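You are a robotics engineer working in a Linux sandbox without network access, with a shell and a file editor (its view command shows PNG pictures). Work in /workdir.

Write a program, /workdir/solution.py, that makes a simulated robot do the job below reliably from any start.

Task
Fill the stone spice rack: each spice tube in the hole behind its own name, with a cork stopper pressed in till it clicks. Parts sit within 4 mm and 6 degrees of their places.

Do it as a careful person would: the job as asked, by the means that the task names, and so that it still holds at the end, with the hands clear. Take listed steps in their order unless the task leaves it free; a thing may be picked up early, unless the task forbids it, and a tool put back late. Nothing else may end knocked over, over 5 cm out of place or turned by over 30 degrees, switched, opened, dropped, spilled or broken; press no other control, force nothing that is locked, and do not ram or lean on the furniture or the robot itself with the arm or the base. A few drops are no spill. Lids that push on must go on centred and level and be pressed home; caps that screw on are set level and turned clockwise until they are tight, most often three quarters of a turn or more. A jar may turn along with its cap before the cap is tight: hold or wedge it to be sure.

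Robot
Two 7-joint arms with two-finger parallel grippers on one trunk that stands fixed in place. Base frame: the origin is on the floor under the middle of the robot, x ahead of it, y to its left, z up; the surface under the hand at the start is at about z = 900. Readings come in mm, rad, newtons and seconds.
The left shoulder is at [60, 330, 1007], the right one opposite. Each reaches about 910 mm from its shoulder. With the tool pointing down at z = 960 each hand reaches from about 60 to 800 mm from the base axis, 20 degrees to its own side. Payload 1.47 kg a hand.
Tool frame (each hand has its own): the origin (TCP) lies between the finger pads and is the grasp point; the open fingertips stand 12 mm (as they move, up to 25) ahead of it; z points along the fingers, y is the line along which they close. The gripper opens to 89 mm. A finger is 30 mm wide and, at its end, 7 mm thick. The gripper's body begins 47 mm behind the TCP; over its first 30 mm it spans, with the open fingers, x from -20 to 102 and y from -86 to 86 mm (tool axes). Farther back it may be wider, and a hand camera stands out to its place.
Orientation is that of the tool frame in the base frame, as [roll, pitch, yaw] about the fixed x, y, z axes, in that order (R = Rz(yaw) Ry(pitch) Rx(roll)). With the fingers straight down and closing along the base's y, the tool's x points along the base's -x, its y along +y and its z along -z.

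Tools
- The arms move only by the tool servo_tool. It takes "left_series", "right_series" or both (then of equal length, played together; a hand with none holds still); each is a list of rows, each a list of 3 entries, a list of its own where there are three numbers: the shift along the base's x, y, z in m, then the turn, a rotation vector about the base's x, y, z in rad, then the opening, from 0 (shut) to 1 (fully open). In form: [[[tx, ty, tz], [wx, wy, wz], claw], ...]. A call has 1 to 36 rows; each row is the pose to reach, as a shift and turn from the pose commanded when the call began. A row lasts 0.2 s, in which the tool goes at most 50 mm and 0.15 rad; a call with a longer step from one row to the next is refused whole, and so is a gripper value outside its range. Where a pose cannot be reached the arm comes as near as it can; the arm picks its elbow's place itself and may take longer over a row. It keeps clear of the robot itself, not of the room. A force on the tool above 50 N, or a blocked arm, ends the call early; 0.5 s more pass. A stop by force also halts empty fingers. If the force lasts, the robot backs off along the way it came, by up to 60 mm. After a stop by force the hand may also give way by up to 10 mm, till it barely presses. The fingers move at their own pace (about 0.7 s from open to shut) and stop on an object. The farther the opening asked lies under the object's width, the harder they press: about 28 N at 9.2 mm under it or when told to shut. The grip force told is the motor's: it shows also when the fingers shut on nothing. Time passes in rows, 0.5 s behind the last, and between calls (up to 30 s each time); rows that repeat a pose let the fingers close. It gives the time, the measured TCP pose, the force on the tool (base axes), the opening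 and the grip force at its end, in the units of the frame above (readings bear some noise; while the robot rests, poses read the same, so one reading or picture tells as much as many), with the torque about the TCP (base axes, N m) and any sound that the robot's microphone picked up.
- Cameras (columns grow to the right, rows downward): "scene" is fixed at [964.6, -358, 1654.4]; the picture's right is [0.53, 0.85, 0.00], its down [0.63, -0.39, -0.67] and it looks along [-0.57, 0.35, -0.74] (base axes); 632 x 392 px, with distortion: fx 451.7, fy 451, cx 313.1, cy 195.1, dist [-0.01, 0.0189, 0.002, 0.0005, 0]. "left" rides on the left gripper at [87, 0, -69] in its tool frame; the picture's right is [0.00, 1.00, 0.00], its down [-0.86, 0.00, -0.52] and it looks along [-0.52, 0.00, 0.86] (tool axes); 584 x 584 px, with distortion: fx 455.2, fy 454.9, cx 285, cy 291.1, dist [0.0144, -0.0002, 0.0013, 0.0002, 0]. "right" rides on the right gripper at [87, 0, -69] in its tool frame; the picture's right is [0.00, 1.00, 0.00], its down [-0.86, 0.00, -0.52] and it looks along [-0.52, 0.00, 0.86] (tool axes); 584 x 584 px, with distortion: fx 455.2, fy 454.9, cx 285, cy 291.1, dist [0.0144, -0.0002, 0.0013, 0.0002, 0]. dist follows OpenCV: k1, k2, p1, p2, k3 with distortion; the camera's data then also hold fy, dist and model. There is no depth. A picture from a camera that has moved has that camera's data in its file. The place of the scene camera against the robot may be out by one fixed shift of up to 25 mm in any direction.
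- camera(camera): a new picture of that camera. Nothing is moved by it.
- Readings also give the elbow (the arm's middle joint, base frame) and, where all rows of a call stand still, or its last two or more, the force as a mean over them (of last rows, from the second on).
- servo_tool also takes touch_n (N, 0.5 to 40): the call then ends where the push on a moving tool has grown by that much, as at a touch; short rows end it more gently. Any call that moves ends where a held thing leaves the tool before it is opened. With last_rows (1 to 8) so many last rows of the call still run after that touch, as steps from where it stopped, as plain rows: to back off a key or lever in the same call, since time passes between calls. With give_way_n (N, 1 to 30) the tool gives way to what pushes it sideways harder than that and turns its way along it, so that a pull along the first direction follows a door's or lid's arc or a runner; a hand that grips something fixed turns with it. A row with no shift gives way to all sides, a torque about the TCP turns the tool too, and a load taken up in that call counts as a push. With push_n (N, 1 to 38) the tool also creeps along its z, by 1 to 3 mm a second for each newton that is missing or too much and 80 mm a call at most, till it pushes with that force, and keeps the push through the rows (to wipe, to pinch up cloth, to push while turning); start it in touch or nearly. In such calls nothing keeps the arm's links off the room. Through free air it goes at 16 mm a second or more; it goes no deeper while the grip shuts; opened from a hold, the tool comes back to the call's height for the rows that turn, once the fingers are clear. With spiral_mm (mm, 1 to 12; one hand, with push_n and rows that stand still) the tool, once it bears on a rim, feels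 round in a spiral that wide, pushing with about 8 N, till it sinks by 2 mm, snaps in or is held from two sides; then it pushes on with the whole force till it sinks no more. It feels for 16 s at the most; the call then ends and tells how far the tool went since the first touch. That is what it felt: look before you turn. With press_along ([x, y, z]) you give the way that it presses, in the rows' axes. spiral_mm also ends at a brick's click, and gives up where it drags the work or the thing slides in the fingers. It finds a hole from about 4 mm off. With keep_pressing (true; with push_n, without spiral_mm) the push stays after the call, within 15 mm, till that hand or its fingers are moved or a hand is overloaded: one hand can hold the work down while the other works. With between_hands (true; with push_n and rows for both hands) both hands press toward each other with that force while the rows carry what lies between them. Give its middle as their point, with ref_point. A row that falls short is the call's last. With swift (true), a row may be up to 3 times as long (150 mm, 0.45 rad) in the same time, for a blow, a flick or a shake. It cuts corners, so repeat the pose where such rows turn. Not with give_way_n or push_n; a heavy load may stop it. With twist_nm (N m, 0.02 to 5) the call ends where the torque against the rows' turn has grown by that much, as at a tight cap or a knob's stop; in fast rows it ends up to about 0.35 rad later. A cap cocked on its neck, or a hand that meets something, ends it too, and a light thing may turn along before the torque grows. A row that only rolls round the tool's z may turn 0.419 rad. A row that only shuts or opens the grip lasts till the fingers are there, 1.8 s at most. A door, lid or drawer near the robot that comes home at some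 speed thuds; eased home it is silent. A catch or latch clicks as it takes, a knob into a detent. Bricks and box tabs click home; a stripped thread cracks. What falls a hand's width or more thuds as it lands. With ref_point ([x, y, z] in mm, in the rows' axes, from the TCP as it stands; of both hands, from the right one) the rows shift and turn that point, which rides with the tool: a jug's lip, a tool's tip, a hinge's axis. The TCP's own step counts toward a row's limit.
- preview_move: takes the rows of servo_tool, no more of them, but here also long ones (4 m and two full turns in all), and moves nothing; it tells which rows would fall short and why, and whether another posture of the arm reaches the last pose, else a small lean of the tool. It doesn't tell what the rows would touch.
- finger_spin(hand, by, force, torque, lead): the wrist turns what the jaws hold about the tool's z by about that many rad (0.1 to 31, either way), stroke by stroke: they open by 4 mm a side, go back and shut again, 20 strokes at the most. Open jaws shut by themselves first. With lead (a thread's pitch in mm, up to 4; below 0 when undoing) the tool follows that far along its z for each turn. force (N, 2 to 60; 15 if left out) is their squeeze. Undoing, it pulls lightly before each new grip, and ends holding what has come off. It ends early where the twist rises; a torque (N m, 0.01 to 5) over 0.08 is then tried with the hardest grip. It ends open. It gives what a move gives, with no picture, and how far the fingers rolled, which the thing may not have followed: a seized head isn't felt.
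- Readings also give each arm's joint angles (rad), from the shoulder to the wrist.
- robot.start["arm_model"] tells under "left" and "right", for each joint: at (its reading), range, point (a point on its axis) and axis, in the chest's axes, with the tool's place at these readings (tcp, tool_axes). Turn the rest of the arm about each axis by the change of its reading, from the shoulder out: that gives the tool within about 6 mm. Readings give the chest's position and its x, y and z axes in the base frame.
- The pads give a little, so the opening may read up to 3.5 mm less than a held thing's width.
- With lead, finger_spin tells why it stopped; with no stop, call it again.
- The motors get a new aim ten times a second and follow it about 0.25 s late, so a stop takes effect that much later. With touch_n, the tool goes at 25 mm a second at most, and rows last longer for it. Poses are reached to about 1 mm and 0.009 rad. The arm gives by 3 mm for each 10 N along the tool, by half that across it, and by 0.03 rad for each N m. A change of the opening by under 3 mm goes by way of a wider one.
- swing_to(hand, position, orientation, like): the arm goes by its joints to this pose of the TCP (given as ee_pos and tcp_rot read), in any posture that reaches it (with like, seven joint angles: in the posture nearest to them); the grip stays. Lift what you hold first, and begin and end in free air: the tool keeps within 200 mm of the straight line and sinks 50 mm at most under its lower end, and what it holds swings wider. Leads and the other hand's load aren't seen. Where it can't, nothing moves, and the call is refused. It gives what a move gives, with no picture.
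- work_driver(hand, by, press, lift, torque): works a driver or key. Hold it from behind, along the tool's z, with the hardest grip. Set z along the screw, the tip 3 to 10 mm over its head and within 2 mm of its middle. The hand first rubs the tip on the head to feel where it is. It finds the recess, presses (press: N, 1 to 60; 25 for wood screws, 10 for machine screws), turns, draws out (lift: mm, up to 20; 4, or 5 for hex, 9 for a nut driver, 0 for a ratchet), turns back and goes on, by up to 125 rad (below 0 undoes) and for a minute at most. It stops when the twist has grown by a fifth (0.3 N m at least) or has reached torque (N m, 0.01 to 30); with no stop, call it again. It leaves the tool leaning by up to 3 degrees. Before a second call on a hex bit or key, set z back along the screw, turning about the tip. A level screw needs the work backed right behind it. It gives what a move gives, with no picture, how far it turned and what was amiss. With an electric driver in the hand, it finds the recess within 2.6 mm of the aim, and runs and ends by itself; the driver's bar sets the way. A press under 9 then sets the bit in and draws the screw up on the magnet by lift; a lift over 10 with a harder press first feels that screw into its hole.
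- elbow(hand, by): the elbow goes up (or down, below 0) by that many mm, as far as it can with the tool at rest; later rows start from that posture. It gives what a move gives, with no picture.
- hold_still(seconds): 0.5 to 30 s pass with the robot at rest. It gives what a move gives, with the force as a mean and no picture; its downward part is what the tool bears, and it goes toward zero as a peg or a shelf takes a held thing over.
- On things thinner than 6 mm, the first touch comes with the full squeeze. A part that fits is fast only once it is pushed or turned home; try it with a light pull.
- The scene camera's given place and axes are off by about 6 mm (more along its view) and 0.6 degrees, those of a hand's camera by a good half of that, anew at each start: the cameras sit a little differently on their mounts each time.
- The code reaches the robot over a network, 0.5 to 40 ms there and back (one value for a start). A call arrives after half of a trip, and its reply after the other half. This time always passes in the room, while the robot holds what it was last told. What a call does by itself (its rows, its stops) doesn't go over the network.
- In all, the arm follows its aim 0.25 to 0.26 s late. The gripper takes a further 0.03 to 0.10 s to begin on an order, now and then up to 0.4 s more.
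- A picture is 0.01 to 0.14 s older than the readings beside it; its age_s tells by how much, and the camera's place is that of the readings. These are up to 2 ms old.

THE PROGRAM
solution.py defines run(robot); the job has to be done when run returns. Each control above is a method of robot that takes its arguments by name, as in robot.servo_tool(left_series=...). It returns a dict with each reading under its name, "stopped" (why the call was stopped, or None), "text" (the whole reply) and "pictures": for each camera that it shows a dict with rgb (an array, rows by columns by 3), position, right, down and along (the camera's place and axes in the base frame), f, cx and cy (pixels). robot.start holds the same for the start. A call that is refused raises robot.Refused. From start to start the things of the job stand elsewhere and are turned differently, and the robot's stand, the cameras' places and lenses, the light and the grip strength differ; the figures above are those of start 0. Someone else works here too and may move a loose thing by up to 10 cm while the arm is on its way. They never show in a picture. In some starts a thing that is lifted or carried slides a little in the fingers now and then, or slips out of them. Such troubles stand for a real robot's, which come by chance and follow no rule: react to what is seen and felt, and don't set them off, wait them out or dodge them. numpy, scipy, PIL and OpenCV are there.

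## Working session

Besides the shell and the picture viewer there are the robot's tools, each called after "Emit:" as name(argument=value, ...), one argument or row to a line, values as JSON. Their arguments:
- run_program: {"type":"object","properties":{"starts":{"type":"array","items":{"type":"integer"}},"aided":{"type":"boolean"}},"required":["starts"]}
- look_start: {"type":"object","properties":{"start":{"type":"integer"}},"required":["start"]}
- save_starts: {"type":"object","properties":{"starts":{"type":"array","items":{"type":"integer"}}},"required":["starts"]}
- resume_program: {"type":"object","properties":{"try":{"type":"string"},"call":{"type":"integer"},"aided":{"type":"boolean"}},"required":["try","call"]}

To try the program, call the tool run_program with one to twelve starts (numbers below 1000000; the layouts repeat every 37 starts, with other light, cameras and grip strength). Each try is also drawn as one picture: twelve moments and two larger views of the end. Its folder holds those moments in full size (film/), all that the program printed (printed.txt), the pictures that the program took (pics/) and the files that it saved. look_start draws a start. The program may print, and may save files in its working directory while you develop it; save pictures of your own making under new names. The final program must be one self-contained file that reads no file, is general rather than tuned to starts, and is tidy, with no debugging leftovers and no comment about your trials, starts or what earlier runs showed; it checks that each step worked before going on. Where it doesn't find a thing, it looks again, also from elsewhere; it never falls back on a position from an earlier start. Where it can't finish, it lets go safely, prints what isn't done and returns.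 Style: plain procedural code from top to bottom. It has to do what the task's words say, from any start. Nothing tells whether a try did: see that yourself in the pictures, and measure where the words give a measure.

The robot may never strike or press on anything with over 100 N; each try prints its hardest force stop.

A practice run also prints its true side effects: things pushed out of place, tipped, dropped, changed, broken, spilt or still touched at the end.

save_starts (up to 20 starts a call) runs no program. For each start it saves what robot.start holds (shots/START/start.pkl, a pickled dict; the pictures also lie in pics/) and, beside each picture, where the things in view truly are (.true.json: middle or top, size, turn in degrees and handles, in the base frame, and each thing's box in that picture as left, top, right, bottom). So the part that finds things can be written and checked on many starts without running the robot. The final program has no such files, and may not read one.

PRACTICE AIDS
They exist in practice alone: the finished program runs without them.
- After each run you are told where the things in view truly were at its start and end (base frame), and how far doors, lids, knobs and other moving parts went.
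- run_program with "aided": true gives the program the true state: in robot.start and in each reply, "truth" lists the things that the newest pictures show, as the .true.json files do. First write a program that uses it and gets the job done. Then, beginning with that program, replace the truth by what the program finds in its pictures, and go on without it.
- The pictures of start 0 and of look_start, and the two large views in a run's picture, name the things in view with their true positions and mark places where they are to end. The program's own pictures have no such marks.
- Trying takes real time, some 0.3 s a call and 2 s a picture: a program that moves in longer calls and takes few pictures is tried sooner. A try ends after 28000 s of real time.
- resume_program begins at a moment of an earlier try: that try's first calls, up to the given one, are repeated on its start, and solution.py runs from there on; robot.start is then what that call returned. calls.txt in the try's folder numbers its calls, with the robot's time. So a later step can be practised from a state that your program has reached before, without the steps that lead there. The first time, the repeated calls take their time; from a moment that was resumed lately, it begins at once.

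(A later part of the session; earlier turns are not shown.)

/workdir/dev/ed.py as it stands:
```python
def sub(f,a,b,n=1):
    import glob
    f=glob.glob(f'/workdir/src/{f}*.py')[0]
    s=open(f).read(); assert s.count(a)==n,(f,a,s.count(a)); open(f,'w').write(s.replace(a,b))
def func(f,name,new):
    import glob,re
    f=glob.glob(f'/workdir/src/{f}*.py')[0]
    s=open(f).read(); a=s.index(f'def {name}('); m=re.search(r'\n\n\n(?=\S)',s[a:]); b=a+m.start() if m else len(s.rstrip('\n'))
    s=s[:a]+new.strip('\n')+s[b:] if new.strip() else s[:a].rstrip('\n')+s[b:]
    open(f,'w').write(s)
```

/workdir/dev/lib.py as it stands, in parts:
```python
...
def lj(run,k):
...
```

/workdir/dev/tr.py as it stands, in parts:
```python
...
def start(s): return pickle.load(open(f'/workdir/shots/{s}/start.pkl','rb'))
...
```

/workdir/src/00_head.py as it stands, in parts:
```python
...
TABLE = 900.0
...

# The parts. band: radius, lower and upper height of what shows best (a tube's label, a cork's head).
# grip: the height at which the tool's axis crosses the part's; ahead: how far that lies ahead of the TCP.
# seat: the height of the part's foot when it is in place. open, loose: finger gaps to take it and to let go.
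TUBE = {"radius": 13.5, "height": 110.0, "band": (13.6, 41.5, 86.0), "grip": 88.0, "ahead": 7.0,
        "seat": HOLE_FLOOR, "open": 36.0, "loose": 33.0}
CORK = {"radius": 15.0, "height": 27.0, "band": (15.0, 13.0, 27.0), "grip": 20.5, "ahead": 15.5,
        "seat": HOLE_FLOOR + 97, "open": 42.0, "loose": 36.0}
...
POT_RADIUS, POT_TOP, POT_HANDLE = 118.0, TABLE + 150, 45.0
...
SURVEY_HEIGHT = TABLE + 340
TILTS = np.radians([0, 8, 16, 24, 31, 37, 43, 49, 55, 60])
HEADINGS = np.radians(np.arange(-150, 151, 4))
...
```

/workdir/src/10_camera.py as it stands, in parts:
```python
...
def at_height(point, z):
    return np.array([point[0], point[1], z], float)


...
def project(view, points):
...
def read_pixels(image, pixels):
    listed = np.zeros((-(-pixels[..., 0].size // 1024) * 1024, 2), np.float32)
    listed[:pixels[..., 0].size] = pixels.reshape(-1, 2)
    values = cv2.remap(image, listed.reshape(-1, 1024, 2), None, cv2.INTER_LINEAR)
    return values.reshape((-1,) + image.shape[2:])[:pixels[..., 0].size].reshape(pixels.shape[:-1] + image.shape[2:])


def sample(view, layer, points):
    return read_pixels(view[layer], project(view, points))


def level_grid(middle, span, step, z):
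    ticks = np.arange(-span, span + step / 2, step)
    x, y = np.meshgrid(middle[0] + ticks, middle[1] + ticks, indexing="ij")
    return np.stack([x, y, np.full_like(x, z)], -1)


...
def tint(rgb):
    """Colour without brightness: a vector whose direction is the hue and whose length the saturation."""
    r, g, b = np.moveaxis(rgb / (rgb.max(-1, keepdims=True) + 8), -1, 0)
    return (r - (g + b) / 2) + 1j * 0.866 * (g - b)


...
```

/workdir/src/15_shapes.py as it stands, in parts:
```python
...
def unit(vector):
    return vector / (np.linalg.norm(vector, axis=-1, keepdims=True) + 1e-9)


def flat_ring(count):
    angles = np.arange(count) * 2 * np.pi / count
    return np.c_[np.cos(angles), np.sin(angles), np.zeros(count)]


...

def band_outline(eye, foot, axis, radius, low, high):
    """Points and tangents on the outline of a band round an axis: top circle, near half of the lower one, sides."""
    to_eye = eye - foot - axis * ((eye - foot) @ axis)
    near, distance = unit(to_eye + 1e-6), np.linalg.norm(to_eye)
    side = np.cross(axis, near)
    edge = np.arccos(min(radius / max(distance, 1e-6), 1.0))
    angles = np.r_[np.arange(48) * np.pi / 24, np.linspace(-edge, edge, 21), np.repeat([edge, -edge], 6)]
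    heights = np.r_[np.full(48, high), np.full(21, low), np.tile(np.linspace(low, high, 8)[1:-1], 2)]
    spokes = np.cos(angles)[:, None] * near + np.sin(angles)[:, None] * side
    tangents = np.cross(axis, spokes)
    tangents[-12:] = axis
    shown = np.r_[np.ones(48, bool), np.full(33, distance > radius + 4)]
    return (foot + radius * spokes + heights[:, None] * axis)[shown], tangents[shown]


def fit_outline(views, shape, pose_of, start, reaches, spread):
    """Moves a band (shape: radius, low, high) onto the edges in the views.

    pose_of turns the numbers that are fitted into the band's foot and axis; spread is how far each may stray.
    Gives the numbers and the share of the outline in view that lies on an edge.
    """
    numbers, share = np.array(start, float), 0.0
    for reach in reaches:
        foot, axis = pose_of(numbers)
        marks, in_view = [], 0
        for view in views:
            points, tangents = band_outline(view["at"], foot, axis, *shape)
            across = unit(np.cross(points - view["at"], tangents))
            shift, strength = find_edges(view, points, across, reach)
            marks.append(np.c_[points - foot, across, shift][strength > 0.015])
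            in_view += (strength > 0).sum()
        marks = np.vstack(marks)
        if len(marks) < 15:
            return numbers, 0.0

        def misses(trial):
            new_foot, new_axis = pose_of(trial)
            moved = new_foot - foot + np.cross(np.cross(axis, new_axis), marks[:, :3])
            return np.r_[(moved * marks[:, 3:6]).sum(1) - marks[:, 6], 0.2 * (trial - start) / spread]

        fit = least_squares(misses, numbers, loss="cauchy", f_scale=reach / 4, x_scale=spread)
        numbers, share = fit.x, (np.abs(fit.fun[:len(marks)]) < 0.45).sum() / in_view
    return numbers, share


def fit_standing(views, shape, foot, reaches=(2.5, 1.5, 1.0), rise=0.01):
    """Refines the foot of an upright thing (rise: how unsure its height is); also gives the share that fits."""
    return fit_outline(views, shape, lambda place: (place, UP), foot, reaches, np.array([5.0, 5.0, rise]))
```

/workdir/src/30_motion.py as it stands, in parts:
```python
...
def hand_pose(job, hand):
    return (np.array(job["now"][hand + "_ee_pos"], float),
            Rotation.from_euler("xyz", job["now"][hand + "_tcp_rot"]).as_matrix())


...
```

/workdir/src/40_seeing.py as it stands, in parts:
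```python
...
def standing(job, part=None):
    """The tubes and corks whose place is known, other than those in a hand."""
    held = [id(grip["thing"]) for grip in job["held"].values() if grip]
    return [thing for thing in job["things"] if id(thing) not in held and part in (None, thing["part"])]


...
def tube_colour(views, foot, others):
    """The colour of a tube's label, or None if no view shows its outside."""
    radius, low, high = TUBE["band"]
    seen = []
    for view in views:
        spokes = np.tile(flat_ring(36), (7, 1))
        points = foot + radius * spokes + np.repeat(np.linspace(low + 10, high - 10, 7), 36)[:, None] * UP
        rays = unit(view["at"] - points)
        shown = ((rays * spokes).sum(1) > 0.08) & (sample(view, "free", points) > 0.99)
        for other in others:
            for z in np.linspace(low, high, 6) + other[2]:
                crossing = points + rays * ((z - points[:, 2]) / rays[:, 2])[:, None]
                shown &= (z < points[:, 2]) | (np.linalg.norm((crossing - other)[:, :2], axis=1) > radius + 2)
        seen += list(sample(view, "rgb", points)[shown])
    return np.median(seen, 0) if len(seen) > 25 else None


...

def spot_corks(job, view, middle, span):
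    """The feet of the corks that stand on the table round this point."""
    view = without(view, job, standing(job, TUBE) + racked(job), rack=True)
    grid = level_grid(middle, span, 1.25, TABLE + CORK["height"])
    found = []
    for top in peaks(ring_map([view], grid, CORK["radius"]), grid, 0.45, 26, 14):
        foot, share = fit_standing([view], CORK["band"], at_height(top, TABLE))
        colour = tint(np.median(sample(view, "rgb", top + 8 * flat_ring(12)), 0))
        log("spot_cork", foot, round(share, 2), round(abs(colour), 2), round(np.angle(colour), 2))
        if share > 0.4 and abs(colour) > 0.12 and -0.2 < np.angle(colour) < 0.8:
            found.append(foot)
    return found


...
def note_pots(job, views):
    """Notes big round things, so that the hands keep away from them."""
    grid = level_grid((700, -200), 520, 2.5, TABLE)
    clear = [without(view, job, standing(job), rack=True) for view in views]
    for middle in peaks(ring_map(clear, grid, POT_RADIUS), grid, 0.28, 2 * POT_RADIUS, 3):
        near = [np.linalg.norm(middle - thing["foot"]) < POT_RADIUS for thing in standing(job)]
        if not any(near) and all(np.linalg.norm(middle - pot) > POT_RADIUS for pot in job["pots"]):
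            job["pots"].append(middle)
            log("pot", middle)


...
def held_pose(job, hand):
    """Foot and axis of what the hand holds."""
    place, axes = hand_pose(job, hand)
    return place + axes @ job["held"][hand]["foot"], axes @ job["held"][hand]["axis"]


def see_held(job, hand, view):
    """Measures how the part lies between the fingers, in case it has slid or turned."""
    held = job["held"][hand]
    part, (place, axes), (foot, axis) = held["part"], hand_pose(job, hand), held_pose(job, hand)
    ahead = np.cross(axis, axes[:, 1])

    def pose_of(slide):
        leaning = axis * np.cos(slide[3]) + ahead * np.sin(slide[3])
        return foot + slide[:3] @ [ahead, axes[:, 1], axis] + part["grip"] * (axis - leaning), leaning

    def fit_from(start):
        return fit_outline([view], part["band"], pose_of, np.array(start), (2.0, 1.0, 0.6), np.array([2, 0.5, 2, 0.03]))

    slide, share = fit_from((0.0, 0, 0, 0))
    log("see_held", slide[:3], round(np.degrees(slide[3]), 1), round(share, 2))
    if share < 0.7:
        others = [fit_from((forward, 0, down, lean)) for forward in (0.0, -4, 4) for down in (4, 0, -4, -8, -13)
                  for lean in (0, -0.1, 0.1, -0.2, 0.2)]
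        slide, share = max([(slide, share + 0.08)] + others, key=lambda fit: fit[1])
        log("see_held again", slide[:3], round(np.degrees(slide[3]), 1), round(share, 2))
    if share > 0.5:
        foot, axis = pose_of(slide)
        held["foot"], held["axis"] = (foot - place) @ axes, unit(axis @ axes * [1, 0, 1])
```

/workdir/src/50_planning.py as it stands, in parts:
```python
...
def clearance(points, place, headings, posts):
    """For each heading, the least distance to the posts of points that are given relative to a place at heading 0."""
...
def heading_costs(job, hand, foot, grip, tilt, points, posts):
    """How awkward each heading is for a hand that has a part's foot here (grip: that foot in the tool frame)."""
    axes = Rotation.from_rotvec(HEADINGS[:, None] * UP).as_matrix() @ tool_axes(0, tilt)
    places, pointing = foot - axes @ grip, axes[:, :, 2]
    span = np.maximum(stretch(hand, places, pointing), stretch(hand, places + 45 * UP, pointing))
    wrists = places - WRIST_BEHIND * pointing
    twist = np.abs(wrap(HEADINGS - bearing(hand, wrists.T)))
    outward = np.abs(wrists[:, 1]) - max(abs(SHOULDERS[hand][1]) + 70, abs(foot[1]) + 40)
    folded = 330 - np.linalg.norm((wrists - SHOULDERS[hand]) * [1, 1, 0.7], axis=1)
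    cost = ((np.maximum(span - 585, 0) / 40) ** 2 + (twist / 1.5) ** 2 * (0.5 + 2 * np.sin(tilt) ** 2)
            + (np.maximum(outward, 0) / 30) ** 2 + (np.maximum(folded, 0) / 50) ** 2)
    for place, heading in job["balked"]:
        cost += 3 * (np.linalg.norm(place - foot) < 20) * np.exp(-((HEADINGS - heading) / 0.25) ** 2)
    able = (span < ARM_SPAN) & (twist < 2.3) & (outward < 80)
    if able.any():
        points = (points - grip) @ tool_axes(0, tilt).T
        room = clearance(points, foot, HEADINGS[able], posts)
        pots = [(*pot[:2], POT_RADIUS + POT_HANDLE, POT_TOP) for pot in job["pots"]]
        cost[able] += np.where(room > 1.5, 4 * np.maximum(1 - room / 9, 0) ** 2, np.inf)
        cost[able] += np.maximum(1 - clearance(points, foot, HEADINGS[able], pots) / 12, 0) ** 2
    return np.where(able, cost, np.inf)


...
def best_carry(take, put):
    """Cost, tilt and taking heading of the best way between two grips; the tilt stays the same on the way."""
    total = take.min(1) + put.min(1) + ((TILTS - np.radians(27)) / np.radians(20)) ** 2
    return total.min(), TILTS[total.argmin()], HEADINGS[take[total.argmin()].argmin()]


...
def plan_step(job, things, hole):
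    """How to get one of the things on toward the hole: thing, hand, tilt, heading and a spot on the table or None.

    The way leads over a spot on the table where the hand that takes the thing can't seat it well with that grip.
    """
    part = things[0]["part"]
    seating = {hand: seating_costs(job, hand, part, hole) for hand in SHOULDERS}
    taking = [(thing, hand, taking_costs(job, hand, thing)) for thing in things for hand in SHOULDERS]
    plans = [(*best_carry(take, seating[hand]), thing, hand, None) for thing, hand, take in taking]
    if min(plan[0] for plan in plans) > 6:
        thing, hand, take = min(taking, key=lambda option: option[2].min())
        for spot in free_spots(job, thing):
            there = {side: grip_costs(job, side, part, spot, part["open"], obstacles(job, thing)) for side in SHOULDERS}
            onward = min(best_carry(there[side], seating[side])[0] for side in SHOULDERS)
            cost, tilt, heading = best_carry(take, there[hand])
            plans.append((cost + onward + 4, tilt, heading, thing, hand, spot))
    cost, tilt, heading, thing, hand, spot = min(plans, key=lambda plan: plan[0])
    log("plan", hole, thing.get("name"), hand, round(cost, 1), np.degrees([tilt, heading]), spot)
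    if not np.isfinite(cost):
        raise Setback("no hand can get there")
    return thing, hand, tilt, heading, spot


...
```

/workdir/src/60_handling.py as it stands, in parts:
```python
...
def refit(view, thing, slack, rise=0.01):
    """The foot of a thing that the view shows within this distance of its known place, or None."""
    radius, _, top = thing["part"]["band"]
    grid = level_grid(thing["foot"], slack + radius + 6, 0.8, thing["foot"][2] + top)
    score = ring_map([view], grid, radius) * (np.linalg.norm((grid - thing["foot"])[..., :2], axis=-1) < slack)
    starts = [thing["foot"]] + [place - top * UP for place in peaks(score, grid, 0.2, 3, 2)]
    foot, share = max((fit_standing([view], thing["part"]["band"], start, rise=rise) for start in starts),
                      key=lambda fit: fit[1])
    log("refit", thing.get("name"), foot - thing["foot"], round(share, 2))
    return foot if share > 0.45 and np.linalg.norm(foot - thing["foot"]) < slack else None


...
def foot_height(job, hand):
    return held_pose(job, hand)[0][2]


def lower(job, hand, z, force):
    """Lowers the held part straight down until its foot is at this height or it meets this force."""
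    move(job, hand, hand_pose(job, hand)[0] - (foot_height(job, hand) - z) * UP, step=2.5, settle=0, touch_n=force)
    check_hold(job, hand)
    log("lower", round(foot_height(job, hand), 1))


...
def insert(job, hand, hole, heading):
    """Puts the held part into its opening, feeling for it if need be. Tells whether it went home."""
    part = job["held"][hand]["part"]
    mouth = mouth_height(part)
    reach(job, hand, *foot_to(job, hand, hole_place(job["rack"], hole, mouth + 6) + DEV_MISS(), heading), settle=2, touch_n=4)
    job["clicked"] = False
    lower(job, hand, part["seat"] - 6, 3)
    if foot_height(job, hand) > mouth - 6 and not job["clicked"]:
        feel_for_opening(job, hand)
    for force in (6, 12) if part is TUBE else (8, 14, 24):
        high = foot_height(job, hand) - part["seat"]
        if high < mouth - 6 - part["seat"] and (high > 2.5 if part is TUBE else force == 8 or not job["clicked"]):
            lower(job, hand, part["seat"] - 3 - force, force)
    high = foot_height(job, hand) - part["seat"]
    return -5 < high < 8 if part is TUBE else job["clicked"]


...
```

View /workdir/dev/v.jpg

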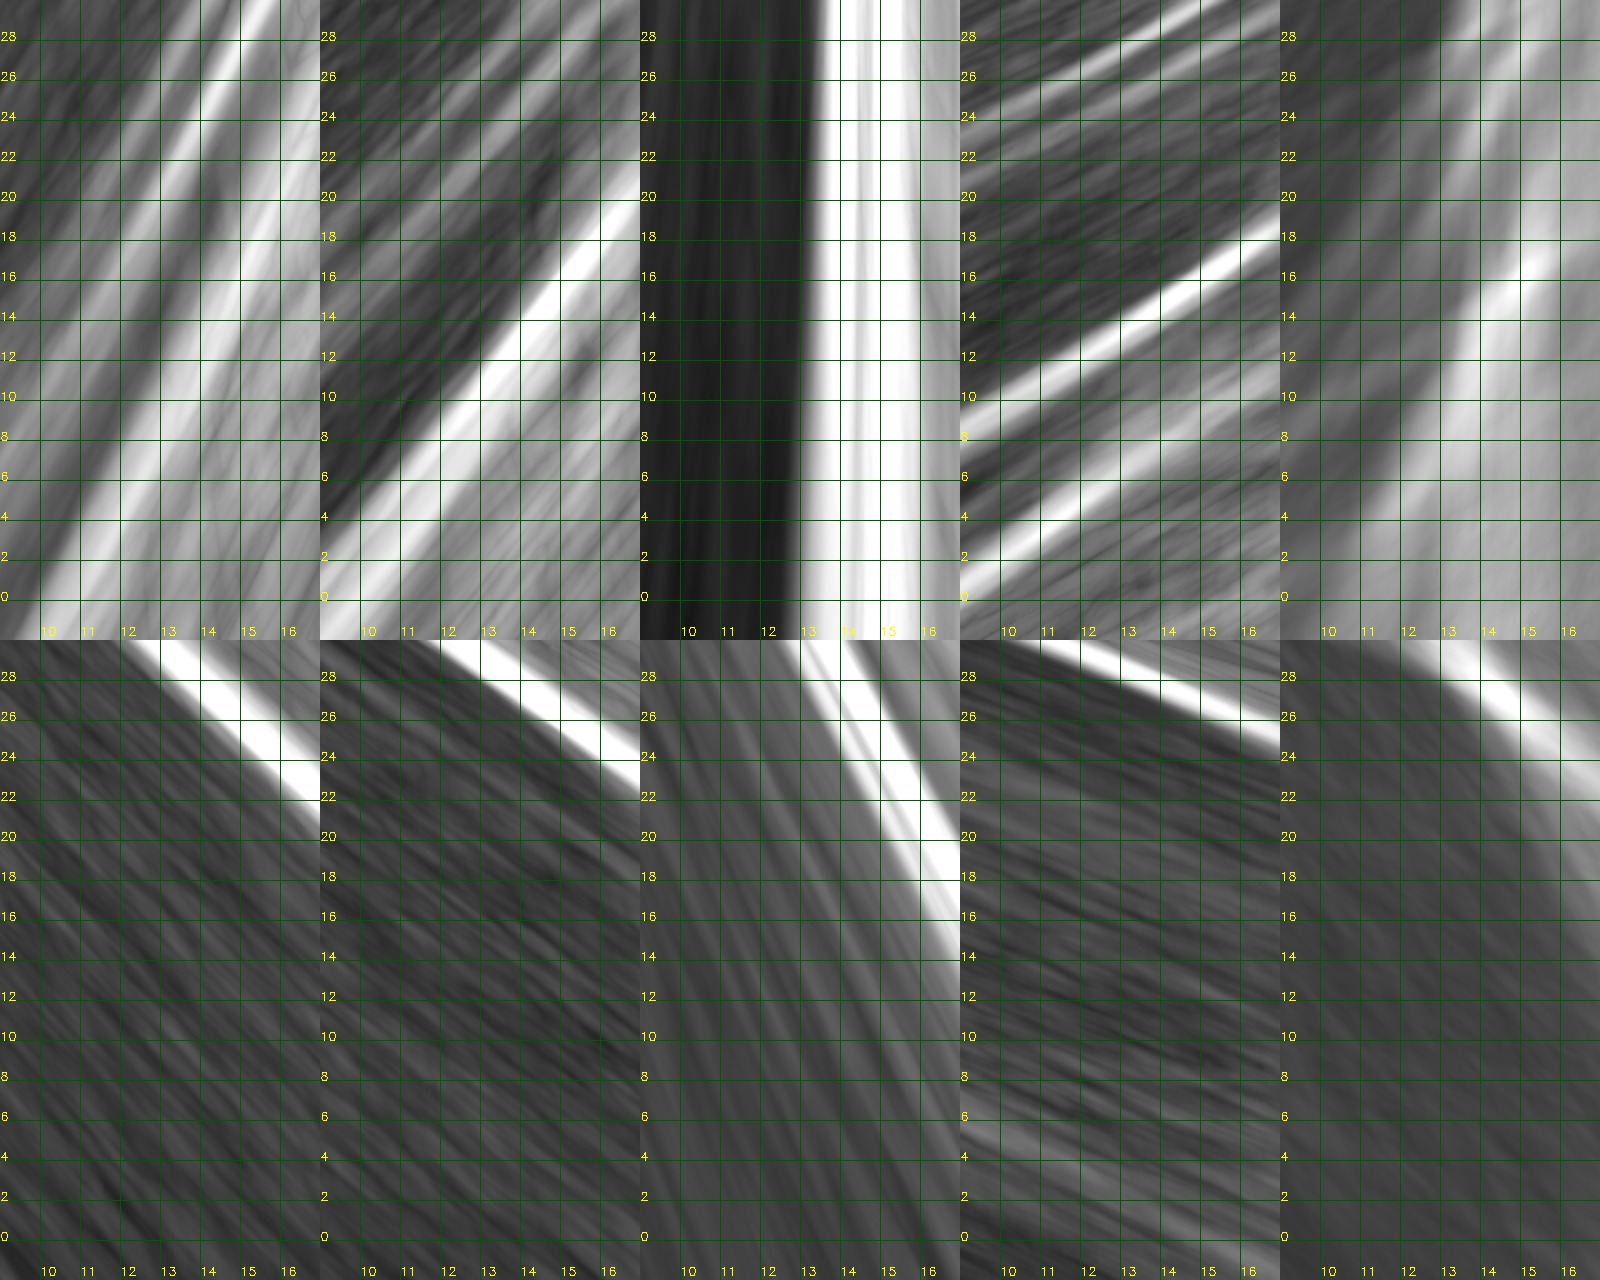

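```bash
cd /workdir; python - <<'E'
import sys; sys.path.insert(0,'dev')
from ed import *
sub('00','(13.6, 41.5, 86.0)','(13.6, 41.5, 86.0, 0.0)')
sub('00','"band": (15.0, 13.0, 27.0), "grip": 20.5','"band": (15.0, 15.7, 26.0, 1.25), "grip": 20.5')
sub('00','band: radius, lower and upper height of what','band: radius, lower and upper height and top bevel of what')
sub('00','TILTS = np.radians([0, 8, 16, 24, 31, 37, 43, 49, 55, 60])','TILTS = np.radians([6, 13, 19, 25, 31, 37, 43, 49, 55, 60])')
func('15','band_outline','''
def band_outline(eye, foot, axis, radius, low, high, bevel):
    """Points on the outline of a band round an axis, each with the direction that crosses the outline there.

    The outline is the upper circle, the near halves of the lower circle and of the bevel, and the two sides.
    """
    to_eye = eye - foot - axis * ((eye - foot) @ axis)
    near, distance = unit(to_eye + 1e-6), np.linalg.norm(to_eye)
    edge = np.arccos(min(radius / max(distance, 1e-6), 1.0))
    arcs = [(radius, high, angle, 0) for angle in np.arange(48) * np.pi / 24]
    if bevel:
        arcs += [(radius - bevel, high + bevel, angle, 0) for angle in np.linspace(-1.2, 1.2, 13)]
    if distance > radius + 4:
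        arcs += [(radius, low, angle, 0) for angle in np.linspace(-edge, edge, 21)]
        arcs += [(radius, z, angle, 1) for z in np.arange(low + 5, high - 4, 6) for angle in (edge, -edge)]
    radii, heights, angles, upright = np.array(arcs).T[..., None]
    spokes = np.cos(angles) * near + np.sin(angles) * np.cross(axis, near)
    points = foot + radii * spokes + heights * axis
    return points, unit(np.cross(points - eye, np.where(upright, axis, np.cross(axis, spokes))))


def outline_score(view, points, across):
    """How strongly (0 to 1) the picture shows edges at these points; leading axes of points are kept."""
    half = across * np.linalg.norm(points - view["at"], axis=-1, keepdims=True) / view["K"][0, 0]
    one, two = project(view, points + half), project(view, points - half)
    contrast = np.linalg.norm(read_pixels(view["log"], one) - read_pixels(view["log"], two), axis=-1)
    free = read_pixels(view["free"], one)
    return (contrast / (contrast + 0.15) * free).sum(-1) / (free.sum(-1) + 0.1 * free.shape[-1])
''')
sub('15','''            points, tangents = band_outline(view["at"], foot, axis, *shape)
            across = unit(np.cross(points - view["at"], tangents))
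''','''            points, across = band_outline(view["at"], foot, axis, *shape)
''')
sub('15','(shape: radius, low, high)','(shape: radius, low, high, bevel)')
sub('15','reaches=(2.5, 1.5, 1.0)','reaches=(2.0, 1.0, 0.7)')
sub('40','radius, low, high = TUBE["band"]','radius, low, high, _ = TUBE["band"]')
sub('60','radius, _, top = thing["part"]["band"]','radius, _, top, _ = thing["part"]["band"]')
sub('40','grid = level_grid(middle, span, 1.25, TABLE + CORK["height"])','grid = level_grid(middle, span, 1.25, TABLE + CORK["band"][2])')
sub('40','''        colour = tint(np.median(sample(view, "rgb", top + 8 * flat_ring(12)), 0))
        log("spot_cork", foot, round(share, 2), round(abs(colour), 2), round(np.angle(colour), 2))
        if share > 0.4 and abs(colour) > 0.12 and -0.2 < np.angle(colour) < 0.8:
''','''        log("spot_cork", foot, round(share, 2), woody(view, top + 8 * flat_ring(12)), woody(view, foot + 30 * flat_ring(24)))
        if share > 0.4 and woody(view, top + 8 * flat_ring(12)) > 0.7 and woody(view, foot + 30 * flat_ring(24)) > 0.5:
''')
sub('40','def spot_corks(','''def woody(view, points):
    """The share of these points, of those in view, that show the warm colours of wood and cork."""
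    colour, free = tint(sample(view, "rgb", points)), sample(view, "free", points)
    return (free * (np.abs(colour) > 0.13) * (np.abs(np.angle(colour) - 0.4) < 0.55)).sum() / (free.sum() + 1e-6)


def spot_corks(''')
sub('40','''        near = [np.linalg.norm(middle - thing["foot"]) < POT_RADIUS for thing in standing(job)]
        if not any(near) and all(np.linalg.norm(middle - pot) > POT_RADIUS for pot in job["pots"]):
''','''        others = np.array([thing["foot"] for thing in standing(job)] + job["pots"] + [at_height(job["rack"], TABLE)])
        if np.linalg.norm(others - middle, axis=1).min() > POT_RADIUS and middle[0] > others[:, 0].min():
''')
sub('50','np.maximum(1 - clearance(points, foot, HEADINGS[able], pots) / 12, 0) ** 2','np.clip(1 - clearance(points, foot, HEADINGS[able], pots) / 12, 0, 3) ** 2')
sub('50','''    plans = [(*best_carry(take, seating[hand]), thing, hand, None) for thing, hand, take in taking]
''','''    plans = [(*best_carry(take + (hand != job["working"]), seating[hand]), thing, hand, None)
             for thing, hand, take in taking]
''')
func('40','see_held','''
def see_held(job, hand, view):
    """Checks how the part lies between the fingers, and corrects that where it has clearly slid or turned."""
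    held = job["held"][hand]
    part, (place, axes), (foot, axis) = held["part"], hand_pose(job, hand), held_pose(job, hand)
    ways = np.array([np.cross(axis, axes[:, 1]), axes[:, 1], axis])

    def pose_of(slide):
        leaning = axis * np.cos(slide[3]) + ways[0] * np.sin(slide[3])
        return foot + slide[:3] @ ways + part["grip"] * (axis - leaning), leaning

    def polished(start):
        slide = fit_outline([view], part["band"], pose_of, start, (0.9, 0.5), np.array([1, 0.5, 0.5, 0.01]))[0]
        return outline_score(view, *band_outline(view["at"], *pose_of(slide), *part["band"])), slide

    score, slide = polished(np.zeros(4))
    shifts = np.array([(x, slide[1], z) for x in np.arange(-9, 9.1, 0.5) for z in np.arange(-15, 6.1, 1.5)])
    starts = []
    for lean in np.radians(np.arange(-20, 21, 2)):
        points, across = band_outline(view["at"], *pose_of(np.array([0, 0, 0, lean])), *part["band"])
        scores = outline_score(view, points[::2] + (shifts @ ways)[:, None], across[::2])
        starts.append((scores.max() - 0.1 * abs(lean), *shifts[scores.argmax()], lean))
    best, moved = max((polished(np.array(start[1:])) for start in sorted(starts)[-4:]),
                      key=lambda fit: fit[0] - 0.1 * abs(fit[1][3]))
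    log("see_held", slide[:3], round(np.degrees(slide[3]), 1), round(score, 2), "|", moved[:3], round(np.degrees(moved[3]), 1), round(best, 2))
    log_held(job, hand)
    if best > score + 0.06:
        slide = moved
    foot_now, axis_now = pose_of(slide)
    if np.linalg.norm((foot_now - foot) @ ways.T * [1, 0, 0.4]) > 1.5 and max(score, best) > 0.35:
        held["foot"], held["axis"] = (foot_now - place) @ axes * [1, 0, 1], unit(axis_now @ axes * [1, 0, 1])
        log("SLID")
''')
sub('60','''    for force in (6, 12) if part is TUBE else (8, 14, 24):
        high = foot_height(job, hand) - part["seat"]
        if high < mouth - 6 - part["seat"] and (high > 2.5 if part is TUBE else force == 8 or not job["clicked"]):
            lower(job, hand, part["seat"] - 3 - force, force)
''','''    for force in (7, 12):
        high = foot_height(job, hand) - part["seat"]
        if high < mouth - 8 - part["seat"] and (high > 2.5 if part is TUBE else force == 7 or not job["clicked"]):
            lower(job, hand, part["seat"] - force, force)
''')
sub('60','foot_height(job, hand) > mouth - 6 and','foot_height(job, hand) > mouth - 8 and')
E
cat >> dev/devlog.py <<'E'
def log_held(job, hand):
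    f, a = held_pose(job, hand); part = job["held"][hand]["part"]; c = f + a * part["height"] / 2
    T = [t for t in _N["truth"] if t["name"].endswith(("tube", "stopper"))]
    if T:
        t = min(T, key=lambda t: np.linalg.norm(c - t["centre"])); e = t["centre"] - c
        log("TRUTH held", e, t["tilt"], "BIG" if np.abs(e).max() > 2.2 or t["tilt"] > 3 else "")
E
cat > dev/t9.py <<'E'
exec(open('/workdir/dev/lib.py').read())
log=print; log_held=lambda *a:0
for k in (19,23,27,31,35,39,43,48,53,58,64,74,79,84):
    job,h,v=lj('010_start0',k); t0=time.time(); see_held(job,h,v)
print(time.time()-t0)
print('perturbed')
rng=np.random.default_rng(0)
for k in (19,23,27,31,35,39,43,48,53,58,64,74,79,84):
    job,h,v=lj('010_start0',k); H=job['held'][h]; f0,a0=H['foot'].copy(),H['axis'].copy(); g=f0+a0*H['part']['grip']
    d=rng.uniform(-1,1,3)*[3,0,3]+a0*rng.uniform(0,8); l=rng.uniform(-.2,.2); H['axis']=Rotation.from_rotvec([0,l,0]).apply(a0); H['foot']=g+d-H['axis']*H['part']['grip']
    log=lambda *a:0; see_held(job,h,v); e=H['foot']-f0; print(k,'fwd %.1f ax %.1f lean %.1f'%(e@np.cross(a0,[0,1,0]),e@a0,np.degrees(np.cross(a0,H['axis'])[1])),'from',d,round(np.degrees(l)))
E
python dev/t9.py
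```

```text
see_held [ 0.07 -0.09  0.59] -0.1 0.75 | [ 0.12 -0.09  0.68] -0.1 0.75
see_held [ 0.92 -0.3   0.41] 0.1 0.78 | [ 0.94 -0.3   0.47] 0.1 0.78
see_held [ 0.41 -0.38  0.09] 0.0 0.78 | [ 0.41 -0.39  0.1 ] 0.0 0.78
see_held [-0.17  0.09  0.15] -0.3 0.69 | [-0.02  0.06  0.39] -0.2 0.69
see_held [0.2  0.28 0.17] 0.3 0.77 | [0.21 0.29 0.17] 0.3 0.77
see_held [ 0.17  0.48 -0.25] 0.5 0.75 | [ 0.04  0.52 -0.54] 0.5 0.75
see_held [-0.75  0.12 -1.45] -0.5 0.67 | [-0.79  0.11 -1.52] -0.6 0.67
see_held [-0.29  0.3  -0.34] -1.4 0.64 | [-0.44  0.34 -0.78] -1.3 0.64
see_held [ 0.06  0.17 -0.02] -1.2 0.64 | [ 0.06  0.17 -0.02] -1.2 0.64
see_held [-0.47 -0.1   0.21] -0.2 0.68 | [-0.48 -0.1   0.21] -0.2 0.68
see_held [-0.04  0.3   0.16] -1.1 0.6 | [0.07 0.32 0.28] -1.5 0.61
see_held [-0.09  0.73 -0.2 ] -0.3 0.75 | [-0.08  0.73 -0.17] -1.0 0.76
see_held [ 0.22 -0.16 -0.16] 0.1 0.75 | [ 0.19 -0.15 -0.29] 0.1 0.75
see_held [2.29 0.14 2.88] -1.7 0.57 | [2.26 0.17 2.85] -1.7 0.57
SLID
0.4142637252807617
perturbed
19 fwd 0.2 ax 0.6 lean 0.1 from [ 0.86  0.   -2.88] 7
23 fwd 0.8 ax 0.6 lean -0.1 from [ 4.23  0.   -2.6 ] 10
27 fwd -23.8 ax -3.8 lean -14.5 from [ 2.01 -0.    1.9 ] 5
31 fwd 0.3 ax 0.3 lean 0.3 from [-1.29  0.   -2.06] -2
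35 fwd -0.2 ax 0.2 lean -0.3 from [-0.73  0.   -3.71] 3
39 fwd 0.7 ax 0.5 lean 0.1 from [ 1.53  0.   -2.12] 3
43 fwd -1.1 ax 0.1 lean -0.7 from [ 2.7  -0.   -7.74] 1
48 fwd -0.0 ax -0.8 lean 1.2 from [ 1.94 -0.   -4.47] -3
53 fwd -0.3 ax 2.4 lean -2.5 from [ 1.52  0.   -1.91] -2
58 fwd -0.2 ax 0.5 lean 0.6 from [2.61 0.   0.12] 8
64 fwd 0.9 ax -1.2 lean -3.8 from [ 1.85 -0.    1.81] -4
74 fwd -4.3 ax -0.5 lean -10.2 from [-0.99  0.    0.3 ] -10
79 fwd -1.9 ax -1.0 lean -4.7 from [ 2.22  0.   -6.16] -5
84 fwd 2.6 ax 2.6 lean 1.6 from [ 1.03 -0.   -0.27] -9
```

```bash
cd /workdir && ls -la . src dev runs 2>/dev/null | head -120 && wc -l src/*.py && nproc && free -g
```

```text
.:
total 96
drwxr-xr-x  8 agent agent  4096 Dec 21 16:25 .
drwxr-xr-x 22 root  root   4096 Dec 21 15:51 ..
drwxr-xr-x  2 agent agent  4096 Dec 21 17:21 dev
drwxr-xr-x  2 agent agent  4096 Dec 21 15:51 pics
drwxr-xr-x 15 agent agent  4096 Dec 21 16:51 runs
drwxr-xr-x 39 agent agent  4096 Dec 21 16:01 shots
-rw-r--r--  1 agent agent 62323 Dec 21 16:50 solution.py
drwxr-xr-x  2 agent agent  4096 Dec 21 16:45 src
drwxr-xr-x  3 agent agent  4096 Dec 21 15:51 start0

dev:
total 9444
drwxr-xr-x 2 agent agent   4096 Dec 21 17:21 .
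drwxr-xr-x 8 agent agent   4096 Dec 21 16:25 ..
-rw-r--r-- 1 agent agent   2189 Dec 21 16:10 base.py
-rw-r--r-- 1 agent agent    469 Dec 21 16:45 build.py
-rw-r--r-- 1 agent agent    576 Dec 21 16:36 crop.py
-rw-r--r-- 1 agent agent   2504 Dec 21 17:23 devlog.py
-rw-r--r-- 1 agent agent    493 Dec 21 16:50 ed.py
-rw-r--r-- 1 agent agent   1502 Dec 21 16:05 geo.py
-rw-r--r-- 1 agent agent   1739 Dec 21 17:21 lib.py
-rw-r--r-- 1 agent agent 940394 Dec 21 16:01 m_left_0.jpg
-rw-r--r-- 1 agent agent 954991 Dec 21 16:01 m_left_12.jpg
-rw-r--r-- 1 agent agent 952572 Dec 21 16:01 m_left_24.jpg
-rw-r--r-- 1 agent agent 139258 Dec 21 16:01 m_left_36.jpg
-rw-r--r-- 1 agent agent 915013 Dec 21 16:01 m_right_0.jpg
-rw-r--r-- 1 agent agent 929635 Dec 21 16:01 m_right_12.jpg
-rw-r--r-- 1 agent agent 954264 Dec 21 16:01 m_right_24.jpg
-rw-r--r-- 1 agent agent 141552 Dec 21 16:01 m_right_36.jpg
-rw-r--r-- 1 agent agent 882688 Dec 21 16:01 m_scene_0.jpg
-rw-r--r-- 1 agent agent 924256 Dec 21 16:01 m_scene_12.jpg
-rw-r--r-- 1 agent agent 949519 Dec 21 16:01 m_scene_24.jpg
-rw-r--r-- 1 agent agent 121097 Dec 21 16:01 m_scene_36.jpg
-rw-r--r-- 1 agent agent   1449 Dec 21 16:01 mont.py
-rw-r--r-- 1 agent agent    973 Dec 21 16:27 mounts.pkl
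-rw-r--r-- 1 agent agent    622 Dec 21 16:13 sheet.py
-rw-r--r-- 1 agent agent    959 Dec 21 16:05 t1.py
-rw-r--r-- 1 agent agent   1483 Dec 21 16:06 t2.py
-rw-r--r-- 1 agent agent    837 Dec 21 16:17 t3.py
-rw-r--r-- 1 agent agent   2265 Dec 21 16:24 t4.py
-rw-r--r-- 1 agent agent   1617 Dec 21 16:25 t5.py
-rw-r--r-- 1 agent agent   1676 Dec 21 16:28 t6.py
-rw-r--r-- 1 agent agent    629 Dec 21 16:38 t7.py
-rw-r--r-- 1 agent agent    666 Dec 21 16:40 t8.py
-rw-r--r-- 1 agent agent    797 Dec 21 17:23 t9.py
-rw-r--r-- 1 agent agent    966 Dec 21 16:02 tr.py
-rw-r--r-- 1 agent agent 398611 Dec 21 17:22 v.jpg
-rw-r--r-- 1 agent agent 355060 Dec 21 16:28 v2.jpg

runs:
total 60
drwxr-xr-x 15 agent agent 4096 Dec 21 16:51 .
drwxr-xr-x  8 agent agent 4096 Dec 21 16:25 ..
drwxr-xr-x  4 agent agent 4096 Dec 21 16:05 003_start0
drwxr-xr-x  4 agent agent 4096 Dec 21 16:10 004_start0
drwxr-xr-x  4 agent agent 4096 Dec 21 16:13 005_start0
drwxr-xr-x  4 agent agent 4096 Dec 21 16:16 006_start0
drwxr-xr-x  4 agent agent 4096 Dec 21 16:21 007_start0
drwxr-xr-x  4 agent agent 4096 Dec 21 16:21 007_start1
drwxr-xr-x  4 agent agent 4096 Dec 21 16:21 007_start18
drwxr-xr-x  4 agent agent 4096 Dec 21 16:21 007_start23
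drwxr-xr-x  4 agent agent 4096 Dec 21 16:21 007_start27
drwxr-xr-x  4 agent agent 4096 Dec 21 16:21 007_start8
drwxr-xr-x  4 agent agent 4096 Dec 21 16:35 008_start0
drwxr-xr-x  4 agent agent 4096 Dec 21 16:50 009_start0
drwxr-xr-x  4 agent agent 4096 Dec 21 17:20 010_start0

src:
total 84
drwxr-xr-x 2 agent agent  4096 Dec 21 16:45 .
drwxr-xr-x 8 agent agent  4096 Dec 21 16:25 ..
-rw-r--r-- 1 agent agent  3177 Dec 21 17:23 00_head.py
-rw-r--r-- 1 agent agent  6457 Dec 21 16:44 10_camera.py
-rw-r--r-- 1 agent agent  5273 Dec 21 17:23 15_shapes.py
-rw-r--r-- 1 agent agent  6463 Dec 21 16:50 20_rack.py
-rw-r--r-- 1 agent agent  6485 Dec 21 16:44 30_motion.py
-rw-r--r-- 1 agent agent 14701 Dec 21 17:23 40_seeing.py
-rw-r--r-- 1 agent agent  8783 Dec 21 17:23 50_planning.py
-rw-r--r-- 1 agent agent 10644 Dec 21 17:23 60_handling.py
   68 src/00_head.py
  142 src/10_camera.py
  105 src/15_shapes.py
  123 src/20_rack.py
  165 src/30_motion.py
  285 src/40_seeing.py
  156 src/50_planning.py
  241 src/60_handling.py
 1285 total
2
               total        used        free      shared  buff/cache   available
Mem:               3           0           3           0           0           3
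Swap:              0           0           0
```

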